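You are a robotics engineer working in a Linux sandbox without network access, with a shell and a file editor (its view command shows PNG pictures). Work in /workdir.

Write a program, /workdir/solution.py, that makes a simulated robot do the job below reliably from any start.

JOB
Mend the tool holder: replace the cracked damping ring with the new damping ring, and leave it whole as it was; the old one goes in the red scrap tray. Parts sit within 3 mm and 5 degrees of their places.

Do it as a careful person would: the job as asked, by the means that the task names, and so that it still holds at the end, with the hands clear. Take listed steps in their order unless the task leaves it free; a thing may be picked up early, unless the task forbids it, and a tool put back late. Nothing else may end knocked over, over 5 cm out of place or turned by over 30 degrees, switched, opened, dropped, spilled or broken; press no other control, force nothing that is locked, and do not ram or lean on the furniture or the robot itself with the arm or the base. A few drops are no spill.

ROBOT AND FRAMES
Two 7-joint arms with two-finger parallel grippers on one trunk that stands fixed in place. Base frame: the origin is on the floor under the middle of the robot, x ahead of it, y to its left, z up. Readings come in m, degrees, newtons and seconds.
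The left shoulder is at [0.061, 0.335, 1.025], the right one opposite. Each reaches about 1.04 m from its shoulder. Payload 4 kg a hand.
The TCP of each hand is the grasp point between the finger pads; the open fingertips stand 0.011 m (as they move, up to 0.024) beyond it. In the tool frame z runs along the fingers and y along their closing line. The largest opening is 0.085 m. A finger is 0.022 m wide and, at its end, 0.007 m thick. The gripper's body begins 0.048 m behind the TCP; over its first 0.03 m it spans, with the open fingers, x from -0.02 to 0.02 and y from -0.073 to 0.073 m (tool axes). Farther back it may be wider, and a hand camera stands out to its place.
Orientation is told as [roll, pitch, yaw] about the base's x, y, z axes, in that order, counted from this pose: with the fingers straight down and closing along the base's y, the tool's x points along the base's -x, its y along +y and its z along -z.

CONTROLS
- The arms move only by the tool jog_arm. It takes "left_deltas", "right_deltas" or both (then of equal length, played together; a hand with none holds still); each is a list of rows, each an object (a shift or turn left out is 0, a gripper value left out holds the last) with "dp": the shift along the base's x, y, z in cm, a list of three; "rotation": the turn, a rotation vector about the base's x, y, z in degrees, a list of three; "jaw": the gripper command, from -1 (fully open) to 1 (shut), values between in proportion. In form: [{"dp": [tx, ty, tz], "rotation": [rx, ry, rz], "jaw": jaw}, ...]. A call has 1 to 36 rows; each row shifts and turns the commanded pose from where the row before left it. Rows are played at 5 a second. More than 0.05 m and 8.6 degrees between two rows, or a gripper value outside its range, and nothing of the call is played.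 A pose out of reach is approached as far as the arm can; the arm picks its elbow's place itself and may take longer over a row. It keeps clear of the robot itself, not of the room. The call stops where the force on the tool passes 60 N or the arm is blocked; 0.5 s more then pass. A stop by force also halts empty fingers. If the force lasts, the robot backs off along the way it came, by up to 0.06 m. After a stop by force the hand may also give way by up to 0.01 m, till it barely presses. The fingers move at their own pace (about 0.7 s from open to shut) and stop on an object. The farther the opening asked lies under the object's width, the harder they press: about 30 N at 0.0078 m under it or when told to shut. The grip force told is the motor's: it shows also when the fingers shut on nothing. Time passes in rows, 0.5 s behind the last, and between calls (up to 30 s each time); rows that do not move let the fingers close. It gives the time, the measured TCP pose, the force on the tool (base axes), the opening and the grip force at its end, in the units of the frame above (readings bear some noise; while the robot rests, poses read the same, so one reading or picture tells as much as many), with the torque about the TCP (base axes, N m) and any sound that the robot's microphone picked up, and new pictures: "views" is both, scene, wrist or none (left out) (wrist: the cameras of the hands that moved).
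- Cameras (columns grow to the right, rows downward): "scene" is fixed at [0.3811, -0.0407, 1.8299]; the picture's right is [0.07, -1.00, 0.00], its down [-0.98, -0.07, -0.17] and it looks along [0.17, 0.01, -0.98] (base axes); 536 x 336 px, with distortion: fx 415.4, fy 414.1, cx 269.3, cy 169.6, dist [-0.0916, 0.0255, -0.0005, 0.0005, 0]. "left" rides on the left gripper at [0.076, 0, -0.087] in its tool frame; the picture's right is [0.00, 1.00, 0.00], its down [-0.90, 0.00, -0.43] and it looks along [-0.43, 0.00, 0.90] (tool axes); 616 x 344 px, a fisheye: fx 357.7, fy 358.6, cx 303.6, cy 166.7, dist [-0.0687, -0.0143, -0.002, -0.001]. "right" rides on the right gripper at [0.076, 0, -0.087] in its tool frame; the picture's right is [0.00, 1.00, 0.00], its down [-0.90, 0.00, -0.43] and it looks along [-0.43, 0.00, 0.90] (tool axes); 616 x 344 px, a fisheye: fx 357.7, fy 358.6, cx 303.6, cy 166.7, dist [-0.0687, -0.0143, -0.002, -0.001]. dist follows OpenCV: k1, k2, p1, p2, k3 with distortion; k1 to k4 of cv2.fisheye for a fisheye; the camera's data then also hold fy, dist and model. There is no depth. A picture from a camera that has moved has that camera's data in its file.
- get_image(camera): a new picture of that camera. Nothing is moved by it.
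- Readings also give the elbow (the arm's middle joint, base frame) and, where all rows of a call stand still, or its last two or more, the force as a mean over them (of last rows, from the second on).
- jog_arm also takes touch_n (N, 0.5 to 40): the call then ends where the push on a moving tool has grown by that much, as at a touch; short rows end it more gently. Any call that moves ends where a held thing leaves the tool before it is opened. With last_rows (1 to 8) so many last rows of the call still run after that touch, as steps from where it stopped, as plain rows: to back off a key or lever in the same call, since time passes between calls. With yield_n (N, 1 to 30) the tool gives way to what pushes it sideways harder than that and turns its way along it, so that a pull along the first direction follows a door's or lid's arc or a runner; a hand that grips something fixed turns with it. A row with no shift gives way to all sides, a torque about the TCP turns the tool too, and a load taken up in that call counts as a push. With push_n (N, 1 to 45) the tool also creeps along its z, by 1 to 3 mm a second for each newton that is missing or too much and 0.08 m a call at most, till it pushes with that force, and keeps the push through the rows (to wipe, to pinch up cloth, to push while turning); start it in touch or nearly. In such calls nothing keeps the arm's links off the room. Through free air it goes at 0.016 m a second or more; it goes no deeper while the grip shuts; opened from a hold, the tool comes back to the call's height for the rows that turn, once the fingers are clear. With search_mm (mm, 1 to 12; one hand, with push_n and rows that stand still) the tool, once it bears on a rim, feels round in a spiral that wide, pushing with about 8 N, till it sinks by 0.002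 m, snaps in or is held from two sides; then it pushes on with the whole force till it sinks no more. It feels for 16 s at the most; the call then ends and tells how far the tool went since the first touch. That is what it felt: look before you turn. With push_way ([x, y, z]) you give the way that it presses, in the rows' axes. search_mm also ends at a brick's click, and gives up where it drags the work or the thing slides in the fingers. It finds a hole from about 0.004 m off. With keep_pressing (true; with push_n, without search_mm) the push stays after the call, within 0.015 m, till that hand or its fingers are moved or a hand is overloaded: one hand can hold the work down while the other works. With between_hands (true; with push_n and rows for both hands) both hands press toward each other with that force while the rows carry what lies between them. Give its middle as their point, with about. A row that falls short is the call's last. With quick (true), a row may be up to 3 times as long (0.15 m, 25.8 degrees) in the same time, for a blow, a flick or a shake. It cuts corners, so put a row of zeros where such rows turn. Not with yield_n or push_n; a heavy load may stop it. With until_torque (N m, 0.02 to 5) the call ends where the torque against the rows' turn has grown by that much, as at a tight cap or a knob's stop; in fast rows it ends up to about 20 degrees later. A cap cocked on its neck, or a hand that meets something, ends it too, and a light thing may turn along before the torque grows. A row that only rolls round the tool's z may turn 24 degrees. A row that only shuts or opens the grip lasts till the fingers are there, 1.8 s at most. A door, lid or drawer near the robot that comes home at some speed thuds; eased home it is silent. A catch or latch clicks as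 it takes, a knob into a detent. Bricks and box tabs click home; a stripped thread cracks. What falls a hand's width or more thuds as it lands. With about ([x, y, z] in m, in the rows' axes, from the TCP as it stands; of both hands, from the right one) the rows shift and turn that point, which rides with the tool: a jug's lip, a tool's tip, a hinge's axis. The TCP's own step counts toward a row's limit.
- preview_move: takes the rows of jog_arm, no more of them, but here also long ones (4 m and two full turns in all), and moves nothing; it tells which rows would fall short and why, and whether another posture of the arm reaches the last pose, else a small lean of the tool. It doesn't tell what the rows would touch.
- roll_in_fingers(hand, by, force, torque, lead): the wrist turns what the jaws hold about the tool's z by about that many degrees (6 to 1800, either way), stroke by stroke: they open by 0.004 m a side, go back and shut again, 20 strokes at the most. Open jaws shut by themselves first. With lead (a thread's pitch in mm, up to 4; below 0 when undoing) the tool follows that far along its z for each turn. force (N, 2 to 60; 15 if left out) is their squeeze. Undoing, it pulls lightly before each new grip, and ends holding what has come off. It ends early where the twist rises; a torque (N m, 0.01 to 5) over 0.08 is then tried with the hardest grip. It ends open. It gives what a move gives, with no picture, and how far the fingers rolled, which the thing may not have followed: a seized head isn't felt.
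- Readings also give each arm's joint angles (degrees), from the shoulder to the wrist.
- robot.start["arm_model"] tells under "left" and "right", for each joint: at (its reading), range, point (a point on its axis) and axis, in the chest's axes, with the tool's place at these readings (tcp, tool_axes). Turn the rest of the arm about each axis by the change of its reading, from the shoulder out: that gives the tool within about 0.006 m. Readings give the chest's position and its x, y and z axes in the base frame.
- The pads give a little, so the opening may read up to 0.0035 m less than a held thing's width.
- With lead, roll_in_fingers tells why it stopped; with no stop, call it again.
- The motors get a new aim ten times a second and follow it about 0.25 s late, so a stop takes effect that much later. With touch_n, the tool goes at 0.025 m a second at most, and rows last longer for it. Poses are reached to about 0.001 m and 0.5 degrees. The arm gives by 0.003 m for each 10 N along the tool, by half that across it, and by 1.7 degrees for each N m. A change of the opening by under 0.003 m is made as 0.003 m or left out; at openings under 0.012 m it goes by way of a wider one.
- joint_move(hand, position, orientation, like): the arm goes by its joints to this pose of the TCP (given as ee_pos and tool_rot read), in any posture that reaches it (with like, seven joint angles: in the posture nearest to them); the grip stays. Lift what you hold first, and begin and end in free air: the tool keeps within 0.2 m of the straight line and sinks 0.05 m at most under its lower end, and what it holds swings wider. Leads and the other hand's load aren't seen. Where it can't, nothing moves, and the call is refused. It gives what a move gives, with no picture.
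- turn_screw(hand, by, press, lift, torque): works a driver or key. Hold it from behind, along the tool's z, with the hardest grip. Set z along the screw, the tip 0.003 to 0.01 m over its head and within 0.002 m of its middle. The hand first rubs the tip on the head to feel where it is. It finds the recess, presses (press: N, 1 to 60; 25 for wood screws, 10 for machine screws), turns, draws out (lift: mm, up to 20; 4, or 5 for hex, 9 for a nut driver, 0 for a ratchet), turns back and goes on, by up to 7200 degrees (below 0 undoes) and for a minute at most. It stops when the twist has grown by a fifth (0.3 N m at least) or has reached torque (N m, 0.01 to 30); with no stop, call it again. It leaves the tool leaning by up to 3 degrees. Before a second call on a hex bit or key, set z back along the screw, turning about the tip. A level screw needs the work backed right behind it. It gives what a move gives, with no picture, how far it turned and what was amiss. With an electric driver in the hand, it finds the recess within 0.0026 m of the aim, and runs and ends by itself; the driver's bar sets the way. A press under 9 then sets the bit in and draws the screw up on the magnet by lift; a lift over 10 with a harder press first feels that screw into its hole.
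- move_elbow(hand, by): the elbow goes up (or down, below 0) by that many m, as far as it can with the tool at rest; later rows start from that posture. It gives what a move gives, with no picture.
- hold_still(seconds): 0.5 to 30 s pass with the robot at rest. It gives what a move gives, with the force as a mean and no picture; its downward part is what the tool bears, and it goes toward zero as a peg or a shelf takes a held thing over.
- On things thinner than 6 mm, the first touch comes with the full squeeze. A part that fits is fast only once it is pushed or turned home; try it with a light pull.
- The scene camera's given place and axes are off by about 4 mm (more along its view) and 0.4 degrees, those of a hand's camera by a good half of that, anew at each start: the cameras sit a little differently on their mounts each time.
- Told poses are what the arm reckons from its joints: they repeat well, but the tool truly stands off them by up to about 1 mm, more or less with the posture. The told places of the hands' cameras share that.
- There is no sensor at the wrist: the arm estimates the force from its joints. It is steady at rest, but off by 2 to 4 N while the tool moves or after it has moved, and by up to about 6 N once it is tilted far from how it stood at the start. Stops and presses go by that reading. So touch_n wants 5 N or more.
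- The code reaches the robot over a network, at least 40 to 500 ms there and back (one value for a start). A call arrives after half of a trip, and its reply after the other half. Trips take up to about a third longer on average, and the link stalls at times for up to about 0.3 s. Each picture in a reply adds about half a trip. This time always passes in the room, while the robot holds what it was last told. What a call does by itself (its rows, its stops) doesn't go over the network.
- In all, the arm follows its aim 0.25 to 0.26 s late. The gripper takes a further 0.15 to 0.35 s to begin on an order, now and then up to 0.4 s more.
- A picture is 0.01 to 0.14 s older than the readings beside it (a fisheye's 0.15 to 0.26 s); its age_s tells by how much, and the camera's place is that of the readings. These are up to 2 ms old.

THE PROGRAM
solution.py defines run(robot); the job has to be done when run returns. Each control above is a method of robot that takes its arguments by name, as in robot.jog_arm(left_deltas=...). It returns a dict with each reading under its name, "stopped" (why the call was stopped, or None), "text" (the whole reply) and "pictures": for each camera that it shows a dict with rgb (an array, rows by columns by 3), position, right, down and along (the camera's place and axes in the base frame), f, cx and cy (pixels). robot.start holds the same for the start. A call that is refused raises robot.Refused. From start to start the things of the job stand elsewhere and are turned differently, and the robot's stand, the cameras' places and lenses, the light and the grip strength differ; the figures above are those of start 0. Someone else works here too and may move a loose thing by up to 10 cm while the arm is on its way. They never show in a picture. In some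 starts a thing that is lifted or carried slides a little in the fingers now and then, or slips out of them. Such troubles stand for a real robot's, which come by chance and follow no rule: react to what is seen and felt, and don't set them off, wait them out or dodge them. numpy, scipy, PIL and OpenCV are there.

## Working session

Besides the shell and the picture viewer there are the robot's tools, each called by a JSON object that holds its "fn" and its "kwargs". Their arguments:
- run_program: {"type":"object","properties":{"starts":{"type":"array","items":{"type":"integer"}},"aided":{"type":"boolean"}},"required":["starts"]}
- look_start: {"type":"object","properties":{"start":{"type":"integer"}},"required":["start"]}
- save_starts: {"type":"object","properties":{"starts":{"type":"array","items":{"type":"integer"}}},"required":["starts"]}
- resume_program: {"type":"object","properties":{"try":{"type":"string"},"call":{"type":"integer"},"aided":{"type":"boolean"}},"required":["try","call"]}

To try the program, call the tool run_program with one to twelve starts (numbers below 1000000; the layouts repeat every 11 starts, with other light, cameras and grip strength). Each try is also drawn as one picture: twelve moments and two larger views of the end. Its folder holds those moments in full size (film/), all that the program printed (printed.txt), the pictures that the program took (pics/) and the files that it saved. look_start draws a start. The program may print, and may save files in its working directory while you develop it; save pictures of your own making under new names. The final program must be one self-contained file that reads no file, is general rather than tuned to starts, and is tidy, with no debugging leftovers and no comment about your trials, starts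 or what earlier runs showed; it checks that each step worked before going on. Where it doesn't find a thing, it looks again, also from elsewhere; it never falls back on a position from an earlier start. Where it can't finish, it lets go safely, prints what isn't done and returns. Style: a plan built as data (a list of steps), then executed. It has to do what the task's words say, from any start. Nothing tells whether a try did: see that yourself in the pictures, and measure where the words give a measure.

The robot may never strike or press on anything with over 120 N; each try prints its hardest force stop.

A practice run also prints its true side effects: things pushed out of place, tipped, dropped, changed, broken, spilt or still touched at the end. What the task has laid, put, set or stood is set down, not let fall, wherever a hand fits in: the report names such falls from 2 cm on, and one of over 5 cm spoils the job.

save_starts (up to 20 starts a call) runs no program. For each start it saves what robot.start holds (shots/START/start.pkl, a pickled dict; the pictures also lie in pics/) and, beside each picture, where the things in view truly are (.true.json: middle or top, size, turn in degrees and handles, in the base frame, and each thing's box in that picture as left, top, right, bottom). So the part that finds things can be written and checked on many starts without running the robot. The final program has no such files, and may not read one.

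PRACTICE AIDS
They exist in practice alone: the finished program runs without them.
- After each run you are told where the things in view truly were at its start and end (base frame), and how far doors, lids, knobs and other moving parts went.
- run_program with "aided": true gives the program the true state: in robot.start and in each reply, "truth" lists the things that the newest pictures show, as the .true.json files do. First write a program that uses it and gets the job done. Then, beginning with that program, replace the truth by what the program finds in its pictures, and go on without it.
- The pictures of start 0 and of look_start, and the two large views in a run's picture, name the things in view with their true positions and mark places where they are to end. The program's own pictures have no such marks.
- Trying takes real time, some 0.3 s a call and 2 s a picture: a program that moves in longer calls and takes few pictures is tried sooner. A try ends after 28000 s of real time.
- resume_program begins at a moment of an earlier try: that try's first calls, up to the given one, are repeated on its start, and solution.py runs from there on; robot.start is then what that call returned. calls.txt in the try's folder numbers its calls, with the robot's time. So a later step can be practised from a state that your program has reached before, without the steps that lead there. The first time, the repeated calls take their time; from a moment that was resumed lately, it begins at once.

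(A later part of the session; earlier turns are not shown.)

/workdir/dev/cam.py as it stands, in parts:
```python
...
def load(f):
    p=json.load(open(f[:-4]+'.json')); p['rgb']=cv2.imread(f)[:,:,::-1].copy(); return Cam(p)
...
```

View /workdir/tmp/m.png

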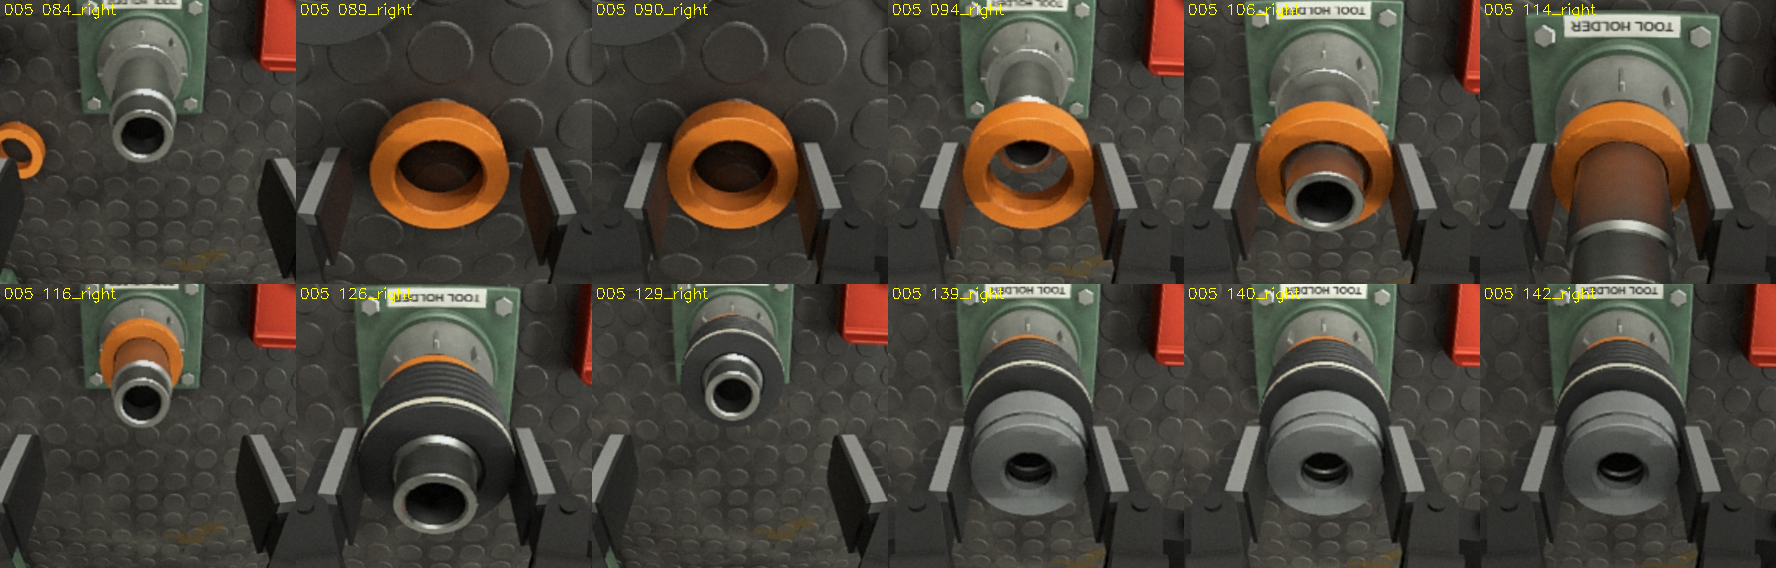

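```bash
cd /workdir; cat > dev/aided1.py <<'EOF'
import numpy as np, cv2, pickle, json
from scipy.spatial.transform import Rotation as Rot
NAMES=['dust cap','locking sleeve','cracked damping ring','new damping ring','red scrap tray']
def att(yaw,lean=0): return Rot.from_euler('yz',[-lean,yaw],degrees=True)
def jw(w): return float(np.clip(1-2*w/0.085,-1,1))
class Lost(Exception): pass
class Hand:
    def __init__(s,robot,side):
        s.robot=robot; s.side=side; s.r=robot.start; s.aim=s.pos; s.yaw=0.; s.lean=0.; s.T={}; s.log=[]; s.note(robot.start,'start')
    def note(s,r,tag):
        for t in r.get('truth',[]):
            if t['name'] in NAMES:
                o=s.T.get(t['name'])
                if o and (np.linalg.norm(np.array(o['centre'])-t['centre'])>0.0015 or abs(o['tilt']-t['tilt'])>2):
                    print('      ',t['name'],t['centre'],'yaw',t['yaw'],'tilt',t['tilt'],'rel',np.round((np.array(t['centre'])-s.pos)*1000))
                s.T[t['name']]=t
        if r.get('pictures'): s.log.append(dict(tag=tag,side=s.side,r=r))
    @property
    def pos(s): return np.array(s.r[s.side+'_ee_pos'])
    @property
    def width(s): return s.r[s.side+'_gripper_width']
    def jog(s,rows,tag='',**kw):
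        s.r=r=s.robot.jog_arm(**{s.side+'_deltas':rows},**kw); h=s.side
        print('%-14s'%tag,'t=%.1f'%r['clock'], r[h+'_ee_pos'],r[h+'_tool_rot'],'j7',r[h+'_joint angles'][6],'F',r.get(h+'_mean force',r[h+'_ft_force']),'w',r[h+'_gripper_width'],'gf',r[h+'_gripper_force'],(r['stopped'] or '')[:170],r.get('heard',''))
        s.note(r,tag)
        return r
    def move(s,p,yaw=None,lean=None,step=0.03,jaw=None,rest=0,tag='',**kw):
        p=np.array(p,float); yaw=s.yaw if yaw is None else yaw; lean=s.lean if lean is None else lean
        n=int(max(1,np.ceil(np.linalg.norm(p-s.aim)/step),np.ceil((abs(yaw-s.yaw)+abs(lean-s.lean))/8)))
        Rs=[att(s.yaw+(yaw-s.yaw)*i/n,s.lean+(lean-s.lean)*i/n) for i in range(n+1)]
        rows=[{'dp':((p-s.aim)/n*100).tolist(),'rotation':(Rs[i+1]*Rs[i].inv()).as_rotvec(degrees=True).tolist()} for i in range(n)]
        if jaw is not None: rows[0]['jaw']=jw(jaw)
        rows+=[{}]*rest
        while len(rows)>36: s.jog(rows[:30],tag); rows=rows[30:]
        r=s.jog(rows,tag,**kw)
        s.aim=s.pos if r['stopped'] else p; s.yaw=yaw; s.lean=lean
        if r['stopped'] and 'leaves' in r['stopped'] or r['stopped'] and 'left the' in r['stopped']: raise Lost()
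        return r
    def grip(s,w,tag='grip',**kw): return s.jog([{'jaw':jw(w)}],tag,**kw)
    def look(s,p,tag,**kw): return s.move(p,rest=2,views=kw.pop('views','wrist'),tag=tag,**kw)
    def at(s,n): return np.array(s.T[n]['centre'])
def run(robot):
    T={t['name']:t for t in robot.start['truth']}
    c=np.array(T['dust cap']['centre'][:2])
    side='left' if c[1]>0 else 'right'; sg=1 if side=='left' else -1
    idle=Hand(robot,'right' if side=='left' else 'left')
    idle.move([0.33,-sg*0.42,1.2],yaw=-sg*0,tag='idle')
    a=Hand(robot,side)
    try: job(a,c,sg,T)
    except Lost:
        print('LOST')
        robot.hold_still(seconds=2)
        a.look([*a.pos[:2],1.03],'lost',jaw=0.085,views='both')
        a.look([0.35,sg*0.35,1.15],'lost2',views='both')
    pickle.dump(a.log,open('log.pkl','wb'))
def job(a,c,sg,T):
    sh=np.array([0.061,sg*0.335])
    Y=-45 if sg>0 else 0
    a.look([*(c+(sh-c)*0.15),1.08],'far',yaw=Y,views='both')
    for y in (0,-90,-180,0): a.look([*c,1.0],'cal',yaw=Y+y)
    by=np.radians(T['red scrap tray']['yaw']+90); ex=np.array([np.cos(by),np.sin(by)]); ey=np.array([-ex[1],ex[0]])
    tray=a.at('red scrap tray')[:2]; ring=a.at('new damping ring')[:2]
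    cands=[c+ex*i+ey*j for i in np.arange(-0.10,0.16,0.01) for j in np.arange(-0.17,0.25,0.01)]
    def spot(avoid):
        ok=[p for p in cands if np.linalg.norm(p-c)>0.105 and all(np.linalg.norm(p-q)>0.085 for q in avoid) and (abs((p-tray)@ex)>0.11 or abs((p-tray)@ey)>0.11) and np.linalg.norm(p-sh)<0.66]
        back=-att(Y).apply([1,0,0])[:2]
        ok=[p for p in ok if np.linalg.norm(p+back*0.08-c)>0.085]
        return min(ok,key=lambda p:np.linalg.norm(p-c))
    parks={}
    for n,z,w,half in (('dust cap',0.980,0.036,0.010),('locking sleeve',0.958,0.044,0.0175),('cracked damping ring',0.930,0.040,0.0065)):
        a.look([*c,1.0],'see '+n[:6],jaw=0.07)
        a.move([*c,z],step=0.015)
        a.grip(w,views='wrist')
        off=z-a.at(n)[2] if n in a.T else 0.018
        a.move([*c,z+0.012],step=0.004,tag='pull')
        a.look([*c,0.978+off+half],'held '+n[:6],step=0.015)
        if n.startswith('cracked'): p=a.at('red scrap tray')[:2]; zz=0.854
        else: p=parks[n]=spot([a.at('new damping ring')[:2]]+list(parks.values())); zz=0.85
        a.look([*p,a.aim[2]],'over '+n[:6],views='both')
        a.look([*p,zz+half+off+0.02],'low '+n[:6])
        if a.width<w-0.001 or a.r[a.side+'_gripper_force']<0.5: raise Lost()
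        a.move([*p,zz+half+off-0.004],step=0.004,touch_n=6,tag='set')
        a.grip(0.068)
        a.look([*p,a.aim[2]+0.03],'parked '+n[:6])
        a.move([*p,1.0])
    for n,off,w,half,zs in (('new damping ring',0.018,0.044,0.0065,0.9115),('locking sleeve',0.022,0.044,0.0175,0.9355),('dust cap',0.016,0.039,0.010,0.964)):
        for k in range(3):
            p=a.at(n)[:2]
            d=c-p; y=Y
            if np.linalg.norm(p-att(Y).apply([0.08,0,0])[:2]-c)<0.085 or np.linalg.norm(d)<0.11: y=(np.degrees(np.arctan2(d[1],d[0]))-Y-20)%360-360+Y+20
            a.move([*p,1.0],yaw=y,jaw=0.07)
            a.look([*p,0.85+2*half+0.05],'find '+n[:6],views='both')
            if np.linalg.norm(a.at(n)[:2]-p)<0.003: break
            a.move([*p,1.0])
        a.look([*p,0.85+half+off],'at '+n[:6],step=0.01)
        a.grip(w,views='wrist')
        a.look([*p,0.85+half+off+0.03],'lifted '+n[:6],step=0.01)
        a.move([*p,0.978+off+half],step=0.02)
        a.look([*c,a.aim[2]],'above '+n[:6],yaw=Y,views='both')
        if a.width<w+0.0002: raise Lost()
        q=c-(a.at(n)[:2]-a.pos[:2])
        a.move([*q,0.972+off+half],step=0.005,rest=1)
        a.move([*q,zs+off-0.006],step=0.004,touch_n=8,tag='fit',views='wrist')
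        if n=='dust cap': a.jog([{}]*8,'push',push_n=18,views='wrist'); a.aim=a.pos
        a.grip(0.07)
        a.look([*c,1.0],'fitted '+n[:6],step=0.015)
    a.move([*c,1.03])
    a.look([0.35,sg*0.35,1.15],'end',views='both')
EOF
cp dev/aided1.py solution.py
```

```text
(no output)
```

{"fn": "run_program", "kwargs": {"starts": [1,2,3,6], "aided": true}}

```text
start 1: the program ran to its end; ended at 84 s after 39 calls; force stops 0; side effects: none; picture: runs/006_start1/film.png
truly, at the start (base frame, m): new damping ring middle [0.607, 0.001, 0.857], turned -71.0 degrees; locking sleeve middle [0.52, -0.01, 0.936], turned -90.0 degrees; dust cap middle [0.52, -0.01, 0.964], turned -90.0 degrees; cracked damping ring middle [0.52, -0.01, 0.912], turned -90.0 degrees; scrap tray top [0.46, 0.125, 0.854], turned -90.0 degrees; red scrap tray middle [0.46, 0.125, 0.861], turned -90.0 degrees; face gear middle [0.555, -0.26, 0.857], turned -90.0 degrees; scorched armature middle [0.47, -0.45, 0.871], turned -90.0 degrees
truly, at the end (base frame, m): new damping ring middle [0.607, 0.001, 0.857], turned -71.0 degrees; locking sleeve middle [0.561, -0.11, 0.868], turned -90.0 degrees; dust cap middle [0.44, -0.08, 0.86], turned -90.0 degrees; cracked damping ring middle [0.461, 0.125, 0.861], turned -90.0 degrees; scrap tray top [0.46, 0.125, 0.854], turned -90.0 degrees; scorched armature middle [0.47, -0.45, 0.871], turned -90.0 degrees; grease brush middle [0.395, -0.47, 0.858], turned -90.0 degrees; new armature middle [0.545, -0.45, 0.871], turned -90.0 degrees; face gear middle [0.555, -0.26, 0.857], turned -90.0 degrees; ball bearing started in its seat middle [0.675, -0.3, 0.872], slid to 0.0 (shut 0.0, open 0.006); motor end shield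 middle [0.675, -0.3, 0.86], turned -90.0 degrees; fuse test key middle [0.671, -0.506, 0.88], slid to -0.0 (shut 0.0, open 0.002)
truly, parts that move: ball bearing started in its seat slides from 0 (shut) to 6 (open) mm: 0 at the start, 0 to 0 on the way, 0 at the end; press ram slides from 0 (shut) to 32 (open) mm: 0 at the start, 0 to 0 on the way, 0 at the end; press lever turns from 0 (shut) to 140 (open) degrees: -0 at the start, -0 to -0 on the way, -0 at the end; fuse test key slides from 0 (shut) to 2 (open) mm: -0 at the start, -0 to -0 on the way, -0 at the end; armature tester switch turns from -9 (shut) to 9 (open) degrees: -9 at the start, -9 to -9 on the way, -9 at the end
1] j7 144.7 F [0.65, -1.78, -0.91] w 0.0519 gf 23.7  
       locking sleeve [0.56, -0.11, 0.887] yaw -90.0 tilt 0 rel [  0.   0. -22.]
set            t=52.7 [0.5604, -0.11, 0.8897] [-0.1, -0.1, 0.1] j7 144.8 F [-0.3, -0.9, 0.9] w 0.0519 gf 23.5 stopped in row 7 (right hand): the force on the tool changed by as much as was asked; the commanded pose now lies on the row's line, as far along as the tool got 
       locking sleeve [0.561, -0.11, 0.868] yaw -90.0 tilt 0 rel [  1.   0. -22.]
grip           t=54.4 [0.5605, -0.11, 0.8898] [-0.1, -0.1, 0.1] j7 144.8 F [0.1, -0.63, 0.63] w 0.0684 gf 0.0  
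parked lockin  t=55.8 [0.5595, -0.1104, 0.92] [-0.1, -0.1, 0.1] j7 145.4 F [1.16, -0.75, -0.43] w 0.0684 gf 0.0  
               t=57.1 [0.5592, -0.1103, 1.0005] [0.0, -0.1, 0.1] j7 146.9 F [0.9, -1.0, 0.0] w 0.0684 gf 0.1  
see cracke     t=59.0 [0.5196, -0.0104, 1.0001] [0.0, 0.0, 0.1] j7 135.7 F [0.05, -1.85, -0.7] w 0.0713 gf 0.1  
               t=60.8 [0.5194, -0.0103, 0.9293] [-0.1, 0.0, 0.1] j7 134.1 F [0.7, 0.4, 0.4] w 0.0713 gf 0.0  
grip           t=62.8 [0.5191, -0.0104, 0.9307] [0.0, 0.0, 0.1] j7 134.1 F [0.74, -0.19, 1.15] w 0.0481 gf 23.3  
pull           t=64.3 [0.5195, -0.0099, 0.9426] [0.0, 0.0, 0.1] j7 134.9 F [1.1, -0.9, -0.6] w 0.0481 gf 23.6  
       cracked damping ring [0.52, -0.01, 0.923] yaw -90.0 tilt 0 rel [  1.  -0. -20.]
held cracke    t=66.4 [0.5191, -0.0101, 1.0024] [0.0, 0.0, 0.1] j7 136.0 F [-0.55, -1.72, -0.67] w 0.0397 gf 5.8  
       cracked damping ring [0.52, -0.01, 0.981] yaw -90.0 tilt 0 rel [  1.   0. -21.]
over cracke    t=68.6 [0.4594, 0.1249, 1.002] [-0.1, 0.0, 0.1] j7 123.2 F [0.06, -0.5, -0.33] w 0.0397 gf 4.6  
       cracked damping ring [0.46, 0.125, 0.98] yaw -90.0 tilt 0 rel [  1.   0. -22.]
low cracke     t=70.6 [0.4598, 0.1243, 0.8986] [-0.1, 0.0, 0.1] j7 121.0 F [0.11, -0.61, 0.49] w 0.0397 gf 5.6  
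       cracked damping ring [0.461, 0.125, 0.877] yaw -90.0 tilt 0 rel [  1.   1. -22.]
set            t=73.3 [0.4599, 0.1249, 0.8768] [-0.1, -0.3, 0.1] j7 121.0 F [0.2, -0.2, 0.4] w 0.0397 gf 5.5 stopped in row 7 (right hand): the held thing left the tool; the commanded pose is now the measured one 
       cracked damping ring [0.461, 0.125, 0.861] yaw -90.0 tilt 0 rel [  1.   0. -16.]
LOST
lost           t=78.3 [0.4603, 0.1244, 1.0297] [0.1, -0.4, 0.1] j7 124.0 F [0.72, -0.74, 0.33] w 0.0853 gf 0.0  
lost2          t=84.2 [0.3494, -0.3494, 1.1509] [-0.1, -0.3, 0.2] j7 175.2 F [-0.83, -0.9, -1.13] w 0.0853 gf 0.0

start 2: the program ran to its end; ended at 80 s after 36 calls; force stops 0; side effects: none; picture: runs/006_start2/film.png
truly, at the start (base frame, m): new damping ring middle [0.545, -0.438, 0.857], turned -149.0 degrees; locking sleeve middle [0.431, -0.445, 0.936], turned -135.0 degrees; dust cap middle [0.431, -0.445, 0.964], turned -135.0 degrees; cracked damping ring middle [0.431, -0.445, 0.912], turned -135.0 degrees; scrap tray top [0.484, -0.307, 0.854], turned -135.0 degrees; face gear middle [0.279, -0.647, 0.857], turned -135.0 degrees; press ram middle [0.509, -0.82, 1.042], slid to 0.0 (shut 0.0, open 0.032); red scrap tray middle [0.484, -0.307, 0.861], turned -135.0 degrees; ball bearing started in its seat middle [0.336, -0.76, 0.872], slid to 0.0 (shut 0.0, open 0.006); motor end shield middle [0.336, -0.76, 0.86], turned -135.0 degrees; press lever middle [0.522, -0.903, 1.176], turned to -0.0 degrees (shut 0.0, open 140.0)
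truly, at the end (base frame, m): new damping ring middle [0.545, -0.438, 0.857], turned -149.0 degrees; locking sleeve middle [0.324, -0.438, 0.868], turned -135.0 degrees; dust cap middle [0.422, -0.552, 0.86], turned -129.0 degrees; cracked damping ring middle [0.428, -0.446, 0.965], turned -139.0 degrees; scrap tray top [0.484, -0.307, 0.854], turned -135.0 degrees; red scrap tray middle [0.484, -0.307, 0.861], turned -135.0 degrees; face gear middle [0.279, -0.647, 0.857], turned -135.0 degrees
truly, parts that move: press ram slides from 0 (shut) to 32 (open) mm: 0 at the start, 0 to 0 on the way, 0 at the end; ball bearing started in its seat slides from 0 (shut) to 6 (open) mm: 0 at the start, 0 to 0 on the way, 0 at the end; press lever turns from 0 (shut) to 140 (open) degrees: -0 at the start, -0 to -0 on the way, -0 at the end; fuse test key slides from 0 (shut) to 2 (open) mm: -0 at the start, -0 to -0 on the way, -0 at the end
tilt 0 rel [ -1.  -1. -23.]
held lockin    t=50.3 [0.4309, -0.4449, 1.0177] [0.1, -0.1, 96.1] j7 -34.2 F [-1.63, 0.36, -1.1] w 0.0515 gf 41.9  
       locking sleeve [0.43, -0.446, 0.995] yaw -135.0 tilt 0 rel [ -1.  -1. -23.]
over lockin    t=52.4 [0.3248, -0.4378, 1.0169] [0.2, -0.1, 96.1] j7 -33.5 F [0.48, 0.26, -0.69] w 0.0515 gf 42.5  
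       locking sleeve [0.324, -0.438, 0.995] yaw -135.0 tilt 0 rel [ -1.  -0. -22.]
low lockin     t=54.8 [0.3251, -0.4377, 0.9097] [0.1, -0.1, 96.1] j7 -25.1 F [-0.83, -0.71, -0.15] w 0.0515 gf 41.8  
       locking sleeve [0.325, -0.438, 0.887] yaw -135.0 tilt 0 rel [ -0.  -0. -23.]
set            t=57.3 [0.3247, -0.4376, 0.89] [0.2, -0.1, 96.1] j7 -21.9 F [-0.5, 0.7, 0.6] w 0.0515 gf 41.5 stopped in row 7 (right hand): the force on the tool changed by as much as was asked; the commanded pose now lies on the row's line, as far along as the tool got 
       locking sleeve [0.324, -0.438, 0.868] yaw -135.0 tilt 0 rel [ -1.  -0. -22.]
grip           t=58.7 [0.3247, -0.4376, 0.89] [0.2, -0.1, 96.1] j7 -21.9 F [-0.47, 0.62, 0.42] w 0.0688 gf 0.1  
parked lockin  t=60.3 [0.3246, -0.4381, 0.9196] [0.1, -0.1, 96.1] j7 -27.2 F [-0.45, -0.44, -0.34] w 0.0688 gf 0.1  
               t=61.9 [0.3254, -0.438, 1.0] [0.0, 0.0, 96.1] j7 -34.6 F [-1.1, -0.3, -1.8] w 0.0688 gf 0.1  
see cracke     t=63.9 [0.4313, -0.4456, 0.9999] [0.2, -0.1, 96.1] j7 -35.2 F [-1.02, 0.64, 0.16] w 0.0688 gf 0.1  
               t=65.9 [0.4316, -0.4453, 0.9297] [0.2, -0.2, 96.1] j7 -29.4 F [0.9, 0.3, 0.0] w 0.0688 gf 0.0  
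grip           t=68.2 [0.4316, -0.4453, 0.9298] [0.2, -0.1, 96.1] j7 -29.3 F [1.58, 0.47, 0.59] w 0.0477 gf 41.6  
pull           t=70.0 [0.4317, -0.4455, 0.9424] [0.1, -0.2, 96.1] j7 -30.5 F [0.0, -0.5, -1.4] w 0.0477 gf 41.6  
       cracked damping ring [0.431, -0.446, 0.924] yaw -135.0 tilt 0 rel [ -1.  -1. -18.]
held cracke    t=71.8 [0.4314, -0.4453, 1.0029] [0.0, 0.0, 96.1] j7 -35.1 F [-0.72, 0.46, -1.0] w 0.0378 gf 14.3 stopped in row 7 (right hand): the held thing left the tool; the commanded pose is now the measured one 
       cracked damping ring [0.431, -0.445, 0.98] yaw -139.0 tilt 2 rel [ -0.   0. -23.]
LOST
lost           t=76.7 [0.431, -0.4453, 1.0299] [-0.2, 0.0, 96.1] j7 -37.1 F [-1.11, 0.44, 0.56] w 0.0851 gf 0.1  
       cracked damping ring [0.428, -0.446, 0.965] yaw -139.0 tilt 28 rel [ -3.  -1. -65.]
lost2          t=79.5 [0.3494, -0.35, 1.1501] [-0.1, -0.1, 96.1] j7 -50.2 F [-0.73, 0.39, 0.89] w 0.0851 gf 0.0

start 3: the program ran to its end; ended at 80 s after 36 calls; force stops 0; side effects: none; picture: runs/006_start3/film.png
truly, at the start (base frame, m): new damping ring middle [0.562, 0.015, 0.857], turned 50.0 degrees; locking sleeve middle [0.62, 0.14, 0.936], turned -90.0 degrees; dust cap middle [0.62, 0.14, 0.964], turned -90.0 degrees; scrap tray top [0.56, 0.275, 0.854], turned -90.0 degrees; red scrap tray middle [0.56, 0.275, 0.861], turned -90.0 degrees; face gear middle [0.655, -0.11, 0.857], turned -90.0 degrees; grease brush middle [0.495, -0.32, 0.858], turned -90.0 degrees; scorched armature middle [0.57, -0.3, 0.871], turned -90.0 degrees; new armature middle [0.645, -0.3, 0.871], turned -90.0 degrees
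truly, at the end (base frame, m): new damping ring middle [0.562, 0.015, 0.857], turned 50.0 degrees; locking sleeve middle [0.52, 0.099, 0.868], turned -90.0 degrees; dust cap middle [0.7, 0.208, 0.86], turned -90.0 degrees; cracked damping ring middle [0.62, 0.14, 0.912], turned -82.0 degrees; scrap tray top [0.56, 0.275, 0.854], turned -90.0 degrees; red scrap tray middle [0.56, 0.275, 0.861], turned -90.0 degrees; grease brush middle [0.495, -0.32, 0.858], turned -90.0 degrees; scorched armature middle [0.57, -0.3, 0.871], turned -90.0 degrees
truly, parts that move: ball bearing started in its seat slides from 0 (shut) to 6 (open) mm: 0 at the start, 0 to 0 on the way, 0 at the end; press ram slides from 0 (shut) to 32 (open) mm: 0 at the start, 0 to 0 on the way, 0 at the end
[0.62, 0.139, 0.947] yaw -90.0 tilt 0 rel [  1.  -1. -23.]
held lockin    t=48.3 [0.6185, 0.1395, 1.0174] [0.0, -0.4, 130.0] j7 3.2 F [1.86, 0.09, -3.89] w 0.0517 gf 38.1  
       locking sleeve [0.619, 0.139, 0.995] yaw -90.0 tilt 0 rel [  0.  -1. -22.]
over lockin    t=50.5 [0.5185, 0.1002, 1.0169] [0.0, -0.4, 130.0] j7 -14.2 F [3.34, -0.61, -3.15] w 0.0517 gf 37.1  
       locking sleeve [0.519, 0.099, 0.994] yaw -90.0 tilt 0 rel [  1.  -1. -23.]
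low lockin     t=52.8 [0.5183, 0.0998, 0.9093] [0.0, -0.4, 130.0] j7 -20.0 F [1.72, 0.02, -3.53] w 0.0517 gf 37.9  
       locking sleeve [0.519, 0.099, 0.887] yaw -90.0 tilt 0 rel [  1.  -1. -22.]
set            t=55.4 [0.519, 0.0995, 0.89] [0.0, -0.4, 130.0] j7 -20.9 F [2.2, -0.5, -1.3] w 0.0517 gf 38.1 stopped in row 7 (left hand): the force on the tool changed by as much as was asked; the commanded pose now lies on the row's line, as far along as the tool got 
       locking sleeve [0.52, 0.099, 0.868] yaw -90.0 tilt 0 rel [  1.  -1. -22.]
grip           t=56.8 [0.519, 0.0995, 0.89] [0.0, -0.4, 130.0] j7 -20.9 F [2.32, -0.6, -1.63] w 0.068 gf 0.0  
parked lockin  t=58.4 [0.5194, 0.0999, 0.9202] [0.0, -0.4, 130.0] j7 -19.2 F [0.79, 0.74, -1.15] w 0.068 gf 0.1  
               t=60.0 [0.5196, 0.101, 1.0005] [0.0, -0.3, 130.1] j7 -14.7 F [2.0, -0.5, -2.8] w 0.0677 gf 0.0  
see cracke     t=62.0 [0.6196, 0.1407, 0.9997] [0.2, -0.3, 130.4] j7 2.1 F [1.93, 1.21, -1.59] w 0.0707 gf 0.0  
               t=64.0 [0.6194, 0.1408, 0.9295] [0.2, -0.4, 130.5] j7 -2.2 F [3.5, -0.8, -2.3] w 0.0707 gf 0.1  
grip           t=66.2 [0.6194, 0.1407, 0.93] [0.2, -0.3, 130.5] j7 -2.1 F [3.44, -1.05, -2.27] w 0.0476 gf 38.3  
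pull           t=68.0 [0.6193, 0.1403, 0.9427] [0.2, -0.3, 130.4] j7 -1.5 F [2.9, 0.2, -3.1] w 0.0476 gf 38.2  
       cracked damping ring [0.62, 0.14, 0.924] yaw -90.0 tilt 0 rel [  1.  -0. -19.]
held cracke    t=70.4 [0.6195, 0.1401, 1.0033] [0.2, -0.2, 130.4] j7 2.2 F [2.07, 0.11, -1.96] w 0.0394 gf 0.0 stopped in row 7 (left hand): the held thing left the tool; the commanded pose is now the measured one 
       cracked damping ring [0.619, 0.139, 0.956] yaw -84.0 tilt 9 rel [ -1.  -1. -47.]
LOST
lost           t=75.2 [0.6193, 0.1397, 1.0302] [0.2, 0.0, 130.5] j7 4.1 F [2.54, -0.3, -1.33] w 0.0853 gf 0.0  
       cracked damping ring [0.62, 0.14, 0.912] yaw -82.0 tilt 0 rel [   1.    0. -118.]
lost2          t=79.4 [0.3503, 0.3499, 1.1495] [0.1, 0.0, 130.5] j7 5.5 F [1.57, -0.66, -1.39] w 0.0853 gf 0.1

start 6: the program ran to its end; ended at 39 s after 16 calls; force stops 0; side effects: none; picture: runs/006_start6/film.png
truly, at the start (base frame, m): new damping ring middle [0.658, 0.04, 0.857], turned 140.0 degrees; locking sleeve middle [0.67, 0.14, 0.936], turned -90.0 degrees; dust cap middle [0.67, 0.14, 0.964], turned -90.0 degrees; cracked damping ring middle [0.67, 0.14, 0.912], turned -90.0 degrees; scrap tray top [0.61, 0.275, 0.854], turned -90.0 degrees; red scrap tray middle [0.61, 0.275, 0.861], turned -90.0 degrees; grease brush middle [0.545, -0.32, 0.858], turned -90.0 degrees; scorched armature middle [0.62, -0.3, 0.871], turned -90.0 degrees; face gear middle [0.705, -0.11, 0.857], turned -90.0 degrees
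truly, at the end (base frame, m): new damping ring middle [0.658, 0.04, 0.857], turned 140.0 degrees; locking sleeve middle [0.67, 0.14, 0.936], turned -90.0 degrees; dust cap middle [0.67, 0.14, 0.964], turned -90.0 degrees; cracked damping ring middle [0.67, 0.14, 0.912], turned -90.0 degrees; scrap tray top [0.61, 0.275, 0.854], turned -90.0 degrees; grease brush middle [0.545, -0.32, 0.858], turned -90.0 degrees
truly, parts that move: ball bearing started in its seat slides from 0 (shut) to 6 (open) mm: 0 at the start, 0 to 0 on the way, 0 at the end; press ram slides from 0 (shut) to 32 (open) mm: 0 at the start, 0 to 0 on the way, 0 at the end
idle           t=3.9 [0.3301, -0.4202, 1.1996] [0.2, 0.0, 0.1] j7 174.8 F [-0.7, 0.4, -0.2] w 0.0852 gf 0.1  
far            t=6.9 [0.5786, 0.1698, 1.0804] [-0.2, 0.1, -44.9] j7 175.2 F [0.71, -0.66, 0.14] w 0.0852 gf 0.0  
cal            t=8.8 [0.6171, 0.1567, 1.0448] [-0.2, 0.0, -45.2] j7 175.6 F [-0.3, -0.6, 1.1] w 0.0852 gf 0.0  
cal            t=10.0 [0.6171, 0.1568, 1.0443] [0.0, -0.5, -45.4] j7 175.3 F [-0.5, -0.3, 0.3] w 0.0852 gf 0.1  
cal            t=11.2 [0.6161, 0.157, 1.044] [0.0, -0.5, -45.4] j7 175.1 F [0.3, -1.4, 0.2] w 0.0852 gf 0.0  
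cal            t=17.2 [0.6163, 0.1569, 1.0443] [0.0, -0.5, 134.4] j7 7.0 F [0.2, -1.84, 0.28] w 0.0852 gf 0.0  
see dust c     t=19.2 [0.6163, 0.1569, 1.0442] [0.0, -0.5, 134.4] j7 7.1 F [-0.19, -1.59, -0.14] w 0.0705 gf 0.1  
               t=20.6 [0.616, 0.1571, 1.0247] [0.0, -0.5, 134.4] j7 5.3 F [0.4, -1.0, 0.9] w 0.0705 gf 0.0  
grip           t=22.0 [0.6158, 0.1569, 1.0247] [0.0, -0.5, 134.4] j7 5.3 F [0.34, -0.91, 0.75] w 0.0364 gf 0.1  
pull           t=23.8 [0.6154, 0.1563, 1.0364] [0.0, -0.5, 134.4] j7 6.0 F [-1.0, 0.4, -0.8] w 0.0364 gf 0.1  
held dust c    t=25.2 [0.6154, 0.1565, 1.0487] [0.0, -0.5, 134.4] j7 6.9 F [0.77, 0.21, 0.14] w 0.0364 gf 0.0  
over dust c    t=27.4 [0.5162, 0.1169, 1.0481] [0.0, -0.5, 134.4] j7 -7.1 F [0.69, -0.48, 0.35] w 0.0364 gf 0.1  
low dust c     t=29.8 [0.516, 0.1168, 0.9399] [0.0, -0.5, 134.4] j7 -12.4 F [-0.42, -1.56, 0.64] w 0.0364 gf 0.1  
LOST
lost           t=35.0 [0.4615, 0.1337, 1.0742] [0.0, -0.4, 134.3] j7 -9.0 F [-0.59, -0.51, 1.03] w 0.0852 gf 0.1  
lost2          t=38.8 [0.2954, 0.3667, 1.1943] [0.0, -0.3, 134.3] j7 11.7 F [-1.24, -0.71, 0.61] w 0.0852 gf 0.0
```

```bash
cd /workdir; ls runs/006_start6; python3 - <<'EOF'
import pickle
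for s in (6,3,2):
    L=pickle.load(open(f'runs/006_start{s}/log.pkl','rb'))
    for e in L[1:6]:
        r=e['r']; h=e['side']
        print(s,e['tag'],r[h+'_ee_pos'],r[h+'_tool_rot'],r[h+'_joint angles'],[l for l in r['text'].split('\n') if not l.startswith(('left_','right_','chest','clock'))])
print(r.keys())
for s in range(11):
    d=pickle.load(open(f'shots/{s}/start.pkl','rb')); print(d['left_joint angles'],d['right_joint angles'])
EOF
grep -n -A12 'see dust' runs/006_start2/printed.txt | cut -c1-130
```

```text
calls.txt
film
film.png
log.pkl
pics
printed.txt
solution.py
6 far [0.5786, 0.1698, 1.0804] [-0.2, 0.1, -44.9] [-9.1, 54.6, -90.4, 53.1, 60.3, 110.7, 175.2] ["left joints allow a turn about the tool's z of: [0.0, -360.0]"]
6 cal [0.6171, 0.1567, 1.0448] [-0.2, 0.0, -45.2] [-3.7, 65.8, -106.2, 47.5, 81.3, 117.6, 175.6] ['left hand out of reach, approached as far as the arm can: row 3 (row 3: joint 6, 7 at its end (1 is at the shoulder); short by 0.021 m and 0.0 degrees)', "left joints allow a turn about the tool's z of: [0.0, -360.0]"]
6 cal [0.6171, 0.1568, 1.0443] [0.0, -0.5, -45.4] [-4.2, 65.8, -106.3, 48.6, 81.1, 117.1, 175.3] ['left hand out of reach, approached as far as the arm can: row 1 (row 1: joint 6, 7 at its end (1 is at the shoulder); short by 0.001 m and 7.0 degrees)', "left joints allow a turn about the tool's z of: [0.0, -360.0]"]
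6 cal [0.6161, 0.157, 1.044] [0.0, -0.5, -45.4] [-4.3, 65.9, -106.4, 48.9, 81.0, 117.1, 175.1] ['left hand out of reach, approached as far as the arm can: row 1 (row 1: joint 6, 7 at its end (1 is at the shoulder); short by 0.001 m and 7.0 degrees)', "left joints allow a turn about the tool's z of: [0.0, -360.0]"]
6 cal [0.6163, 0.1569, 1.0443] [0.0, -0.5, 134.4] [-2.3, 50.3, -61.5, 47.3, 43.3, 99.9, 7.0] ["left joints allow a turn about the tool's z of: [180.0, -200.0]"]
3 far [0.5364, 0.1686, 1.08] [0.1, 0.1, -44.9] [162.1, -50.0, 88.5, 66.9, 52.8, 105.8, 170.0] ["left joints allow a turn about the tool's z of: [10.0, -360.0]"]
3 cal [0.6201, 0.1406, 1.0001] [0.1, 0.1, -44.9] [171.4, -61.8, 92.3, 55.7, 65.1, 103.9, 175.3] ["left joints allow a turn about the tool's z of: [0.0, -360.0]"]
3 cal [0.619, 0.1397, 0.9996] [-0.2, -0.2, -49.5] [173.6, -72.4, 68.2, 56.1, 86.4, 117.4, 175.4] ['left hand out of reach, approached as far as the arm can: row 1 (row 1: joint 1, 6, 7 at its end (1 is at the shoulder); short by 0.001 m and 3.0 degrees)', "left joints allow a turn about the tool's z of: [0.0, -350.0]"]
3 cal [0.6185, 0.14, 1.0001] [-0.1, -0.2, -50.0] [173.6, -72.3, 68.2, 56.4, 86.2, 117.4, 175.7] ['left hand out of reach, approached as far as the arm can: row 1 (row 1: joint 1, 6, 7 at its end (1 is at the shoulder); short by 0.001 m and 7.0 degrees)', "left joints allow a turn about the tool's z of: [0.0, -350.0]"]
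3 cal [0.6188, 0.1396, 0.9996] [0.2, -0.4, 130.4] [172.5, -55.5, 107.7, 55.5, 52.0, 97.0, 4.9] ["left joints allow a turn about the tool's z of: [180.0, -180.0]"]
2 far [0.3749, -0.429, 1.0799] [0.0, 0.0, 0.0] [15.7, 2.3, 35.3, 98.3, -1.4, 79.8, -160.2] ["right joints allow a turn about the tool's z of: [10.0, -330.0]"]
2 cal [0.4308, -0.4453, 1.0] [0.0, 0.0, 0.0] [10.7, 14.9, 35.9, 100.5, -9.4, 67.6, -152.1] ["right joints allow a turn about the tool's z of: [80.0, -360.0]"]
2 cal [0.4308, -0.4454, 0.9994] [0.3, -0.1, -83.8] [27.1, 69.3, 125.5, 101.4, -59.6, 117.5, -175.3] ['right hand out of reach, approached as far as the arm can: row 12 (row 12: joint 6, 7 at its end (1 is at the shoulder); short by 0.001 m and 6.0 degrees)', "right joints allow a turn about the tool's z of: [0.0, -360.0]"]
2 cal [0.4297, -0.446, 0.9994] [0.3, 0.0, -83.9] [27.0, 69.2, 125.3, 101.5, -59.4, 117.4, -175.1] ['right hand out of reach, approached as far as the arm can: row 1 (row 1: joint 6, 7 at its end (1 is at the shoulder); short by 0.001 m and 7.0 degrees)', "right joints allow a turn about the tool's z of: [0.0, -360.0]"]
2 cal [0.4296, -0.4457, 0.9993] [0.2, 0.0, 96.0] [36.9, 29.7, 81.9, 101.3, -30.2, 76.3, -32.3] ["right joints allow a turn about the tool's z of: [180.0, -240.0]"]
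dict_keys(['stopped', 'text', 'clock', 'left_ee_pos', 'left_tool_rot', 'left_ft_force', 'left_mean force', 'left_torque', 'left_gripper_width', 'left_gripper_force', 'left_joint angles', 'left_elbow', 'right_ee_pos', 'right_tool_rot', 'right_ft_force', 'right_mean force', 'right_torque', 'right_gripper_width', 'right_gripper_force', 'right_joint angles', 'right_elbow', "right joints allow a turn about the tool's z of", 'chest position', 'chest axes', 'truth', 'pictures'])
[13.0, 18.8, -23.6, 70.2, 7.4, 92.5, 144.9] [31.8, 2.7, 1.4, 72.4, -0.1, 104.9, 149.6]
[-43.3, 23.0, -87.2, 84.5, 23.0, 93.9, 138.1] [11.2, 4.2, -23.0, 80.7, 1.6, 95.5, 146.0]
[48.3, 27.9, -6.8, 48.6, 3.3, 103.6, 126.4] [7.1, 7.1, 41.9, 77.9, -4.8, 96.7, -145.9]
[113.9, -36.1, 72.1, 87.8, 35.0, 102.2, 142.9] [38.4, 13.2, -2.7, 76.1, 0.6, 90.8, 139.0]
[6.1, 17.9, -30.7, 72.3, 9.0, 92.1, 144.8] [29.4, 2.4, -1.7, 79.5, 0.1, 98.1, 148.8]
[15.4, 21.7, -25.2, 66.5, 9.1, 93.7, 141.6] [125.2, -29.1, 75.0, 89.9, 28.3, 97.3, 131.6]
[-25.5, 9.7, -51.1, 77.0, 7.5, 96.8, 155.9] [36.7, 13.2, -4.9, 72.4, 1.1, 94.4, 138.5]
[61.6, -5.7, 32.0, 79.3, 3.1, 105.6, 151.1] [6.5, 16.3, -27.6, 73.9, 7.5, 91.4, 146.9]
[51.2, 27.9, 2.0, 41.5, -1.0, 110.5, 130.2] [-17.2, -0.8, -0.9, 81.2, 0.0, 99.6, -163.7]
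[118.9, -23.9, 90.4, 80.8, 24.2, 98.3, 155.2] [13.0, 19.4, -24.4, 69.6, 7.7, 92.7, 144.3]
[26.2, 1.7, -3.5, 73.7, 0.0, 104.6, 150.5] [38.2, 11.5, 0.6, 61.9, -0.1, 106.5, 142.5]
7:see dust c     t=21.7 [0.4296, -0.4457, 0.9992] [0.3, 0.0, 96.0] j7 -32.3 F [-0.9, 0.06, 0.52] w 0.0704 gf 0.1  
8-               t=23.2 [0.4295, -0.4459, 0.9788] [0.3, 0.0, 96.0] j7 -31.0 F [0.1, 0.7, 1.5] w 0.0704 gf 0.0  
9-grip           t=25.0 [0.4319, -0.4455, 0.9803] [-0.1, 0.1, 96.1] j7 -31.1 F [1.37, 0.57, 1.11] w 0.0416 gf 31.7  
10-pull           t=26.8 [0.4312, -0.4455, 0.9904] [-0.1, 0.0, 96.1] j7 -31.8 F [1.0, 2.0, -2.1] w 0.0416 gf 32.0  pop
11-       dust cap [0.431, -0.446, 0.974] yaw -135.0 tilt 0 rel [ -0.  -1. -16.]
12-held dust c    t=28.2 [0.4288, -0.4459, 1.0031] [0.1, 0.1, 96.1] j7 -32.8 F [0.36, 1.08, -0.23] w 0.0416 gf 32.5  
13-       dust cap [0.428, -0.446, 0.987] yaw -135.0 tilt 0 rel [ -1.  -0. -16.]
14-over dust c    t=30.4 [0.422, -0.5519, 1.0032] [0.1, 0.0, 96.1] j7 -19.5 F [0.29, 0.87, 0.14] w 0.0416 gf 32.0  
15-       dust cap [0.421, -0.552, 0.987] yaw -135.0 tilt 0 rel [ -1.  -0. -16.]
16-low dust c     t=33.3 [0.4225, -0.552, 0.8956] [0.3, -0.1, 96.1] j7 -12.1 F [-0.74, 0.05, -0.39] w 0.0403 gf 24.5  
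17-       dust cap [0.422, -0.552, 0.879] yaw -129.0 tilt 0 rel [ -1.   0. -17.]
18-set            t=35.8 [0.4225, -0.5521, 0.8762] [0.3, -0.1, 96.1] j7 -10.7 F [-1.0, 1.2, 2.2] w 0.0403 gf 25.4 stopped in row 7
19-       dust cap [0.422, -0.552, 0.86] yaw -129.0 tilt 0 rel [ -1.   0. -16.]
```

```bash
cd /workdir; cat > dev/aided2.py <<'EOF'
import numpy as np, cv2, pickle, json
from scipy.spatial.transform import Rotation as Rot
NAMES=['dust cap','locking sleeve','cracked damping ring','new damping ring','red scrap tray']
OUT=[]
def say(*a): OUT.append(' '.join(map(str,a)))
def att(yaw,lean=0): return Rot.from_euler('yz',[lean,yaw],degrees=True)
def jw(w): return float(np.clip(1-2*w/0.085,-1,1))
def wrap(a): return (a+180)%360-180
class Lost(Exception): pass
class Hand:
    def __init__(s,robot,side):
        s.robot=robot; s.side=side; s.r=robot.start; s.aim=s.pos; s.lean=0.; s.T={}; s.log=[]; s.note(robot.start,'start')
        s.sh=np.array([0.061,0.335 if side=='left' else -0.335])
        sg=-1 if side=='left' else 1
        y=s.neutral(s.pos)+sg*s.r[side+'_joint angles'][6]
        s.yaw=y+wrap(0-y)
    def neutral(s,p): d=p[:2]-s.sh; return np.degrees(np.arctan2(d[1],d[0]))+180
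    def note(s,r,tag):
        for t in r.get('truth',[]):
            if t['name'] in NAMES:
                o=s.T.get(t['name'])
                if o and (np.linalg.norm(np.array(o['centre'])-t['centre'])>0.0015 or abs(o['tilt']-t['tilt'])>2):
                    say('      ',t['name'],t['centre'],'yaw',t['yaw'],'tilt',t['tilt'],'rel',np.round((np.array(t['centre'])-s.pos)*1000))
                s.T[t['name']]=t
        if r.get('pictures'): s.log.append(dict(tag=tag,side=s.side,r=r))
    @property
    def pos(s): return np.array(s.r[s.side+'_ee_pos'])
    @property
    def width(s): return s.r[s.side+'_gripper_width']
    def jog(s,rows,tag='',**kw):
        s.r=r=s.robot.jog_arm(**{s.side+'_deltas':rows},**kw); h=s.side
        say('%-14s'%tag,'t=%.1f'%r['clock'], r[h+'_ee_pos'],r[h+'_tool_rot'],'j7',r[h+'_joint angles'][6],'F',r.get(h+'_mean force',r[h+'_ft_force']),'w',r[h+'_gripper_width'],'gf',r[h+'_gripper_force'],(r['stopped'] or '')[:70],r.get('heard',''),[l for l in r['text'].split('\n') if 'short' in l] or '')
        s.note(r,tag)
        return r
    def move(s,p,yaw=None,lean=None,step=0.03,jaw=None,rest=0,tag='',**kw):
        p=np.array(p,float); yaw=s.yaw if yaw is None else yaw; lean=s.lean if lean is None else lean
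        n=int(max(1,np.ceil(np.linalg.norm(p-s.aim)/step),np.ceil((abs(yaw-s.yaw)+abs(lean-s.lean))/8)))
        Rs=[att(s.yaw+(yaw-s.yaw)*i/n,s.lean+(lean-s.lean)*i/n) for i in range(n+1)]
        rows=[{'dp':((p-s.aim)/n*100).tolist(),'rotation':(Rs[i+1]*Rs[i].inv()).as_rotvec(degrees=True).tolist()} for i in range(n)]
        if jaw is not None: rows[0]['jaw']=jw(jaw)
        rows+=[{}]*rest
        while len(rows)>36: s.jog(rows[:30],tag); rows=rows[30:]
        r=s.jog(rows,tag,**kw)
        short='short' in r['text']
        s.aim=s.pos if r['stopped'] or short else p; s.yaw=yaw; s.lean=lean
        if short: s.yaw=yaw+wrap(r[s.side+'_tool_rot'][2]-yaw)
        if r['stopped'] and 'left the' in r['stopped']: raise Lost(tag)
        return r
    def grip(s,w,tag='grip',**kw): return s.jog([{'jaw':jw(w)}],tag,**kw)
    def look(s,p,tag,**kw): return s.move(p,rest=2,views=kw.pop('views','wrist'),tag=tag,**kw)
    def at(s,n): return np.array(s.T[n]['centre'])
def run(robot):
    T={t['name']:t for t in robot.start['truth']}
    c=np.array(T['dust cap']['centre'][:2])
    side='left' if c[1]>0 else 'right'; sg=1 if side=='left' else -1
    idle=Hand(robot,'right' if side=='left' else 'left')
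    p=np.array([0.36,-sg*0.42,1.2])
    idle.move(p,yaw=idle.neutral(p)+np.clip(idle.yaw-idle.neutral(idle.pos),-120,120),tag='idle')
    a=Hand(robot,side)
    try: job(a,c,sg,T)
    except Lost as e:
        print('LOST',e)
        a.jog([{}]*5,'after',views='both')
        a.look([*a.pos[:2],1.03],'lost',views='both')
        a.look([0.35,sg*0.35,1.15],'lost2',views='both')
    pickle.dump(a.log,open('log.pkl','wb'))
    open('log.txt','w').write('\n'.join(OUT))
def job(a,c,sg,T):
    sh=a.sh
    Y=a.neutral(c)
    a.look([*(c+(sh-c)*0.15),1.08],'far',yaw=Y+np.clip(a.yaw-Y,-90,90),views='both')
    k=np.sign(a.yaw-Y)
    for y in (90,-90,0): a.look([*c,1.0],'cal',yaw=Y+k*y)
    by=np.radians(T['red scrap tray']['yaw']+90); ex=np.array([np.cos(by),np.sin(by)]); ey=np.array([-ex[1],ex[0]])
    tray=a.at('red scrap tray')[:2]; ring=a.at('new damping ring')[:2]
    cands=[c+ex*i+ey*j for i in np.arange(-0.08,0.16,0.01) for j in np.arange(-0.15,0.25,0.01)]
    def spot(avoid):
        ok=[p for p in cands if np.linalg.norm(p-c)>0.105 and all(np.linalg.norm(p-q)>0.085 for q in avoid) and (abs((p-tray)@ex)>0.11 or abs((p-tray)@ey)>0.11) and np.linalg.norm(p-sh)<0.66]
        back=-att(Y).apply([1,0,0])[:2]
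        ok=[p for p in ok if np.linalg.norm(p+back*0.08-c)>0.085]
        return min(ok,key=lambda p:np.linalg.norm(p-c))
    parks={}
    for n,z,w,half,off in (('dust cap',0.980,0.036,0.010,0.016),('locking sleeve',0.953,0.044,0.0175,0.0175),('cracked damping ring',0.9255,0.044,0.0065,0.014)):
        a.look([*c,1.0],'see '+n[:6],jaw=0.07,yaw=Y)
        a.move([*c,z],step=0.015)
        a.grip(w,views='wrist')
        a.move([*c,z+0.012],step=0.004,tag='pull')
        a.look([*c,0.978+off+half],'held '+n[:6],step=0.01)
        if n.startswith('cracked'): p=a.at('red scrap tray')[:2]; zz=0.857
        else: p=parks[n]=spot([a.at('new damping ring')[:2]]+list(parks.values())); zz=0.85
        a.look([*p,a.aim[2]],'over '+n[:6],views='both')
        if n.startswith('cracked') and np.linalg.norm(a.at('red scrap tray')[:2]-p)>0.005:
            p=a.at('red scrap tray')[:2]; a.move([*p,a.aim[2]])
        a.look([*p,zz+half+off+0.02],'low '+n[:6])
        if a.r[a.side+'_gripper_force']<0.5: raise Lost('empty')
        a.move([*p,zz+half+off-(0.004 if zz==0.85 else 0)],step=0.004,touch_n=6,tag='set')
        a.grip(0.068)
        a.look([*p,a.aim[2]+0.03],'parked '+n[:6])
        a.move([*p,1.0])
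    for n,off,w,half,zs in (('new damping ring',0.0165,0.044,0.0065,0.9115),('locking sleeve',0.0175,0.044,0.0175,0.9355),('dust cap',0.016,0.039,0.010,0.964)):
        for k in range(3):
            p=a.at(n)[:2]
            d=c-p; y=Y
            if np.linalg.norm(p-att(Y).apply([0.08,0,0])[:2]-c)<0.085 or np.linalg.norm(d)<0.10: y=Y+np.clip(wrap(np.degrees(np.arctan2(d[1],d[0]))-Y),-120,120)
            a.move([*p,1.0],yaw=y,jaw=0.07)
            a.look([*p,0.85+2*half+0.05],'find '+n[:6],views='both')
            if np.linalg.norm(a.at(n)[:2]-p)<0.003: break
            print('MOVED',n,p,a.at(n))
            a.move([*p,1.0])
        a.look([*p,0.85+half+off],'at '+n[:6],step=0.01)
        a.grip(w,views='wrist')
        a.look([*p,0.85+half+off+0.03],'lifted '+n[:6],step=0.01)
        a.move([*p,0.978+off+half],step=0.02)
        a.look([*c,a.aim[2]],'above '+n[:6],yaw=Y,views='both')
        if a.r[a.side+'_gripper_force']<0.5: raise Lost('empty')
        q=c-(a.at(n)[:2]-a.pos[:2])
        a.move([*q,0.972+off+half],step=0.005,rest=1)
        a.move([*q,zs+off-(0.006 if n[0]!='n' else 0.001)],step=0.004,touch_n=8,tag='fit',views='wrist')
        if n=='dust cap': a.jog([{}]*8,'push',push_n=18,views='wrist'); a.aim=a.pos
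        a.grip(0.07)
        a.look([*c,1.0],'fitted '+n[:6],step=0.015)
    a.move([*c,1.03])
    a.look([0.35,sg*0.35,1.15],'end',views='both')
EOF
cp dev/aided2.py solution.py
```

```text
(no output)
```

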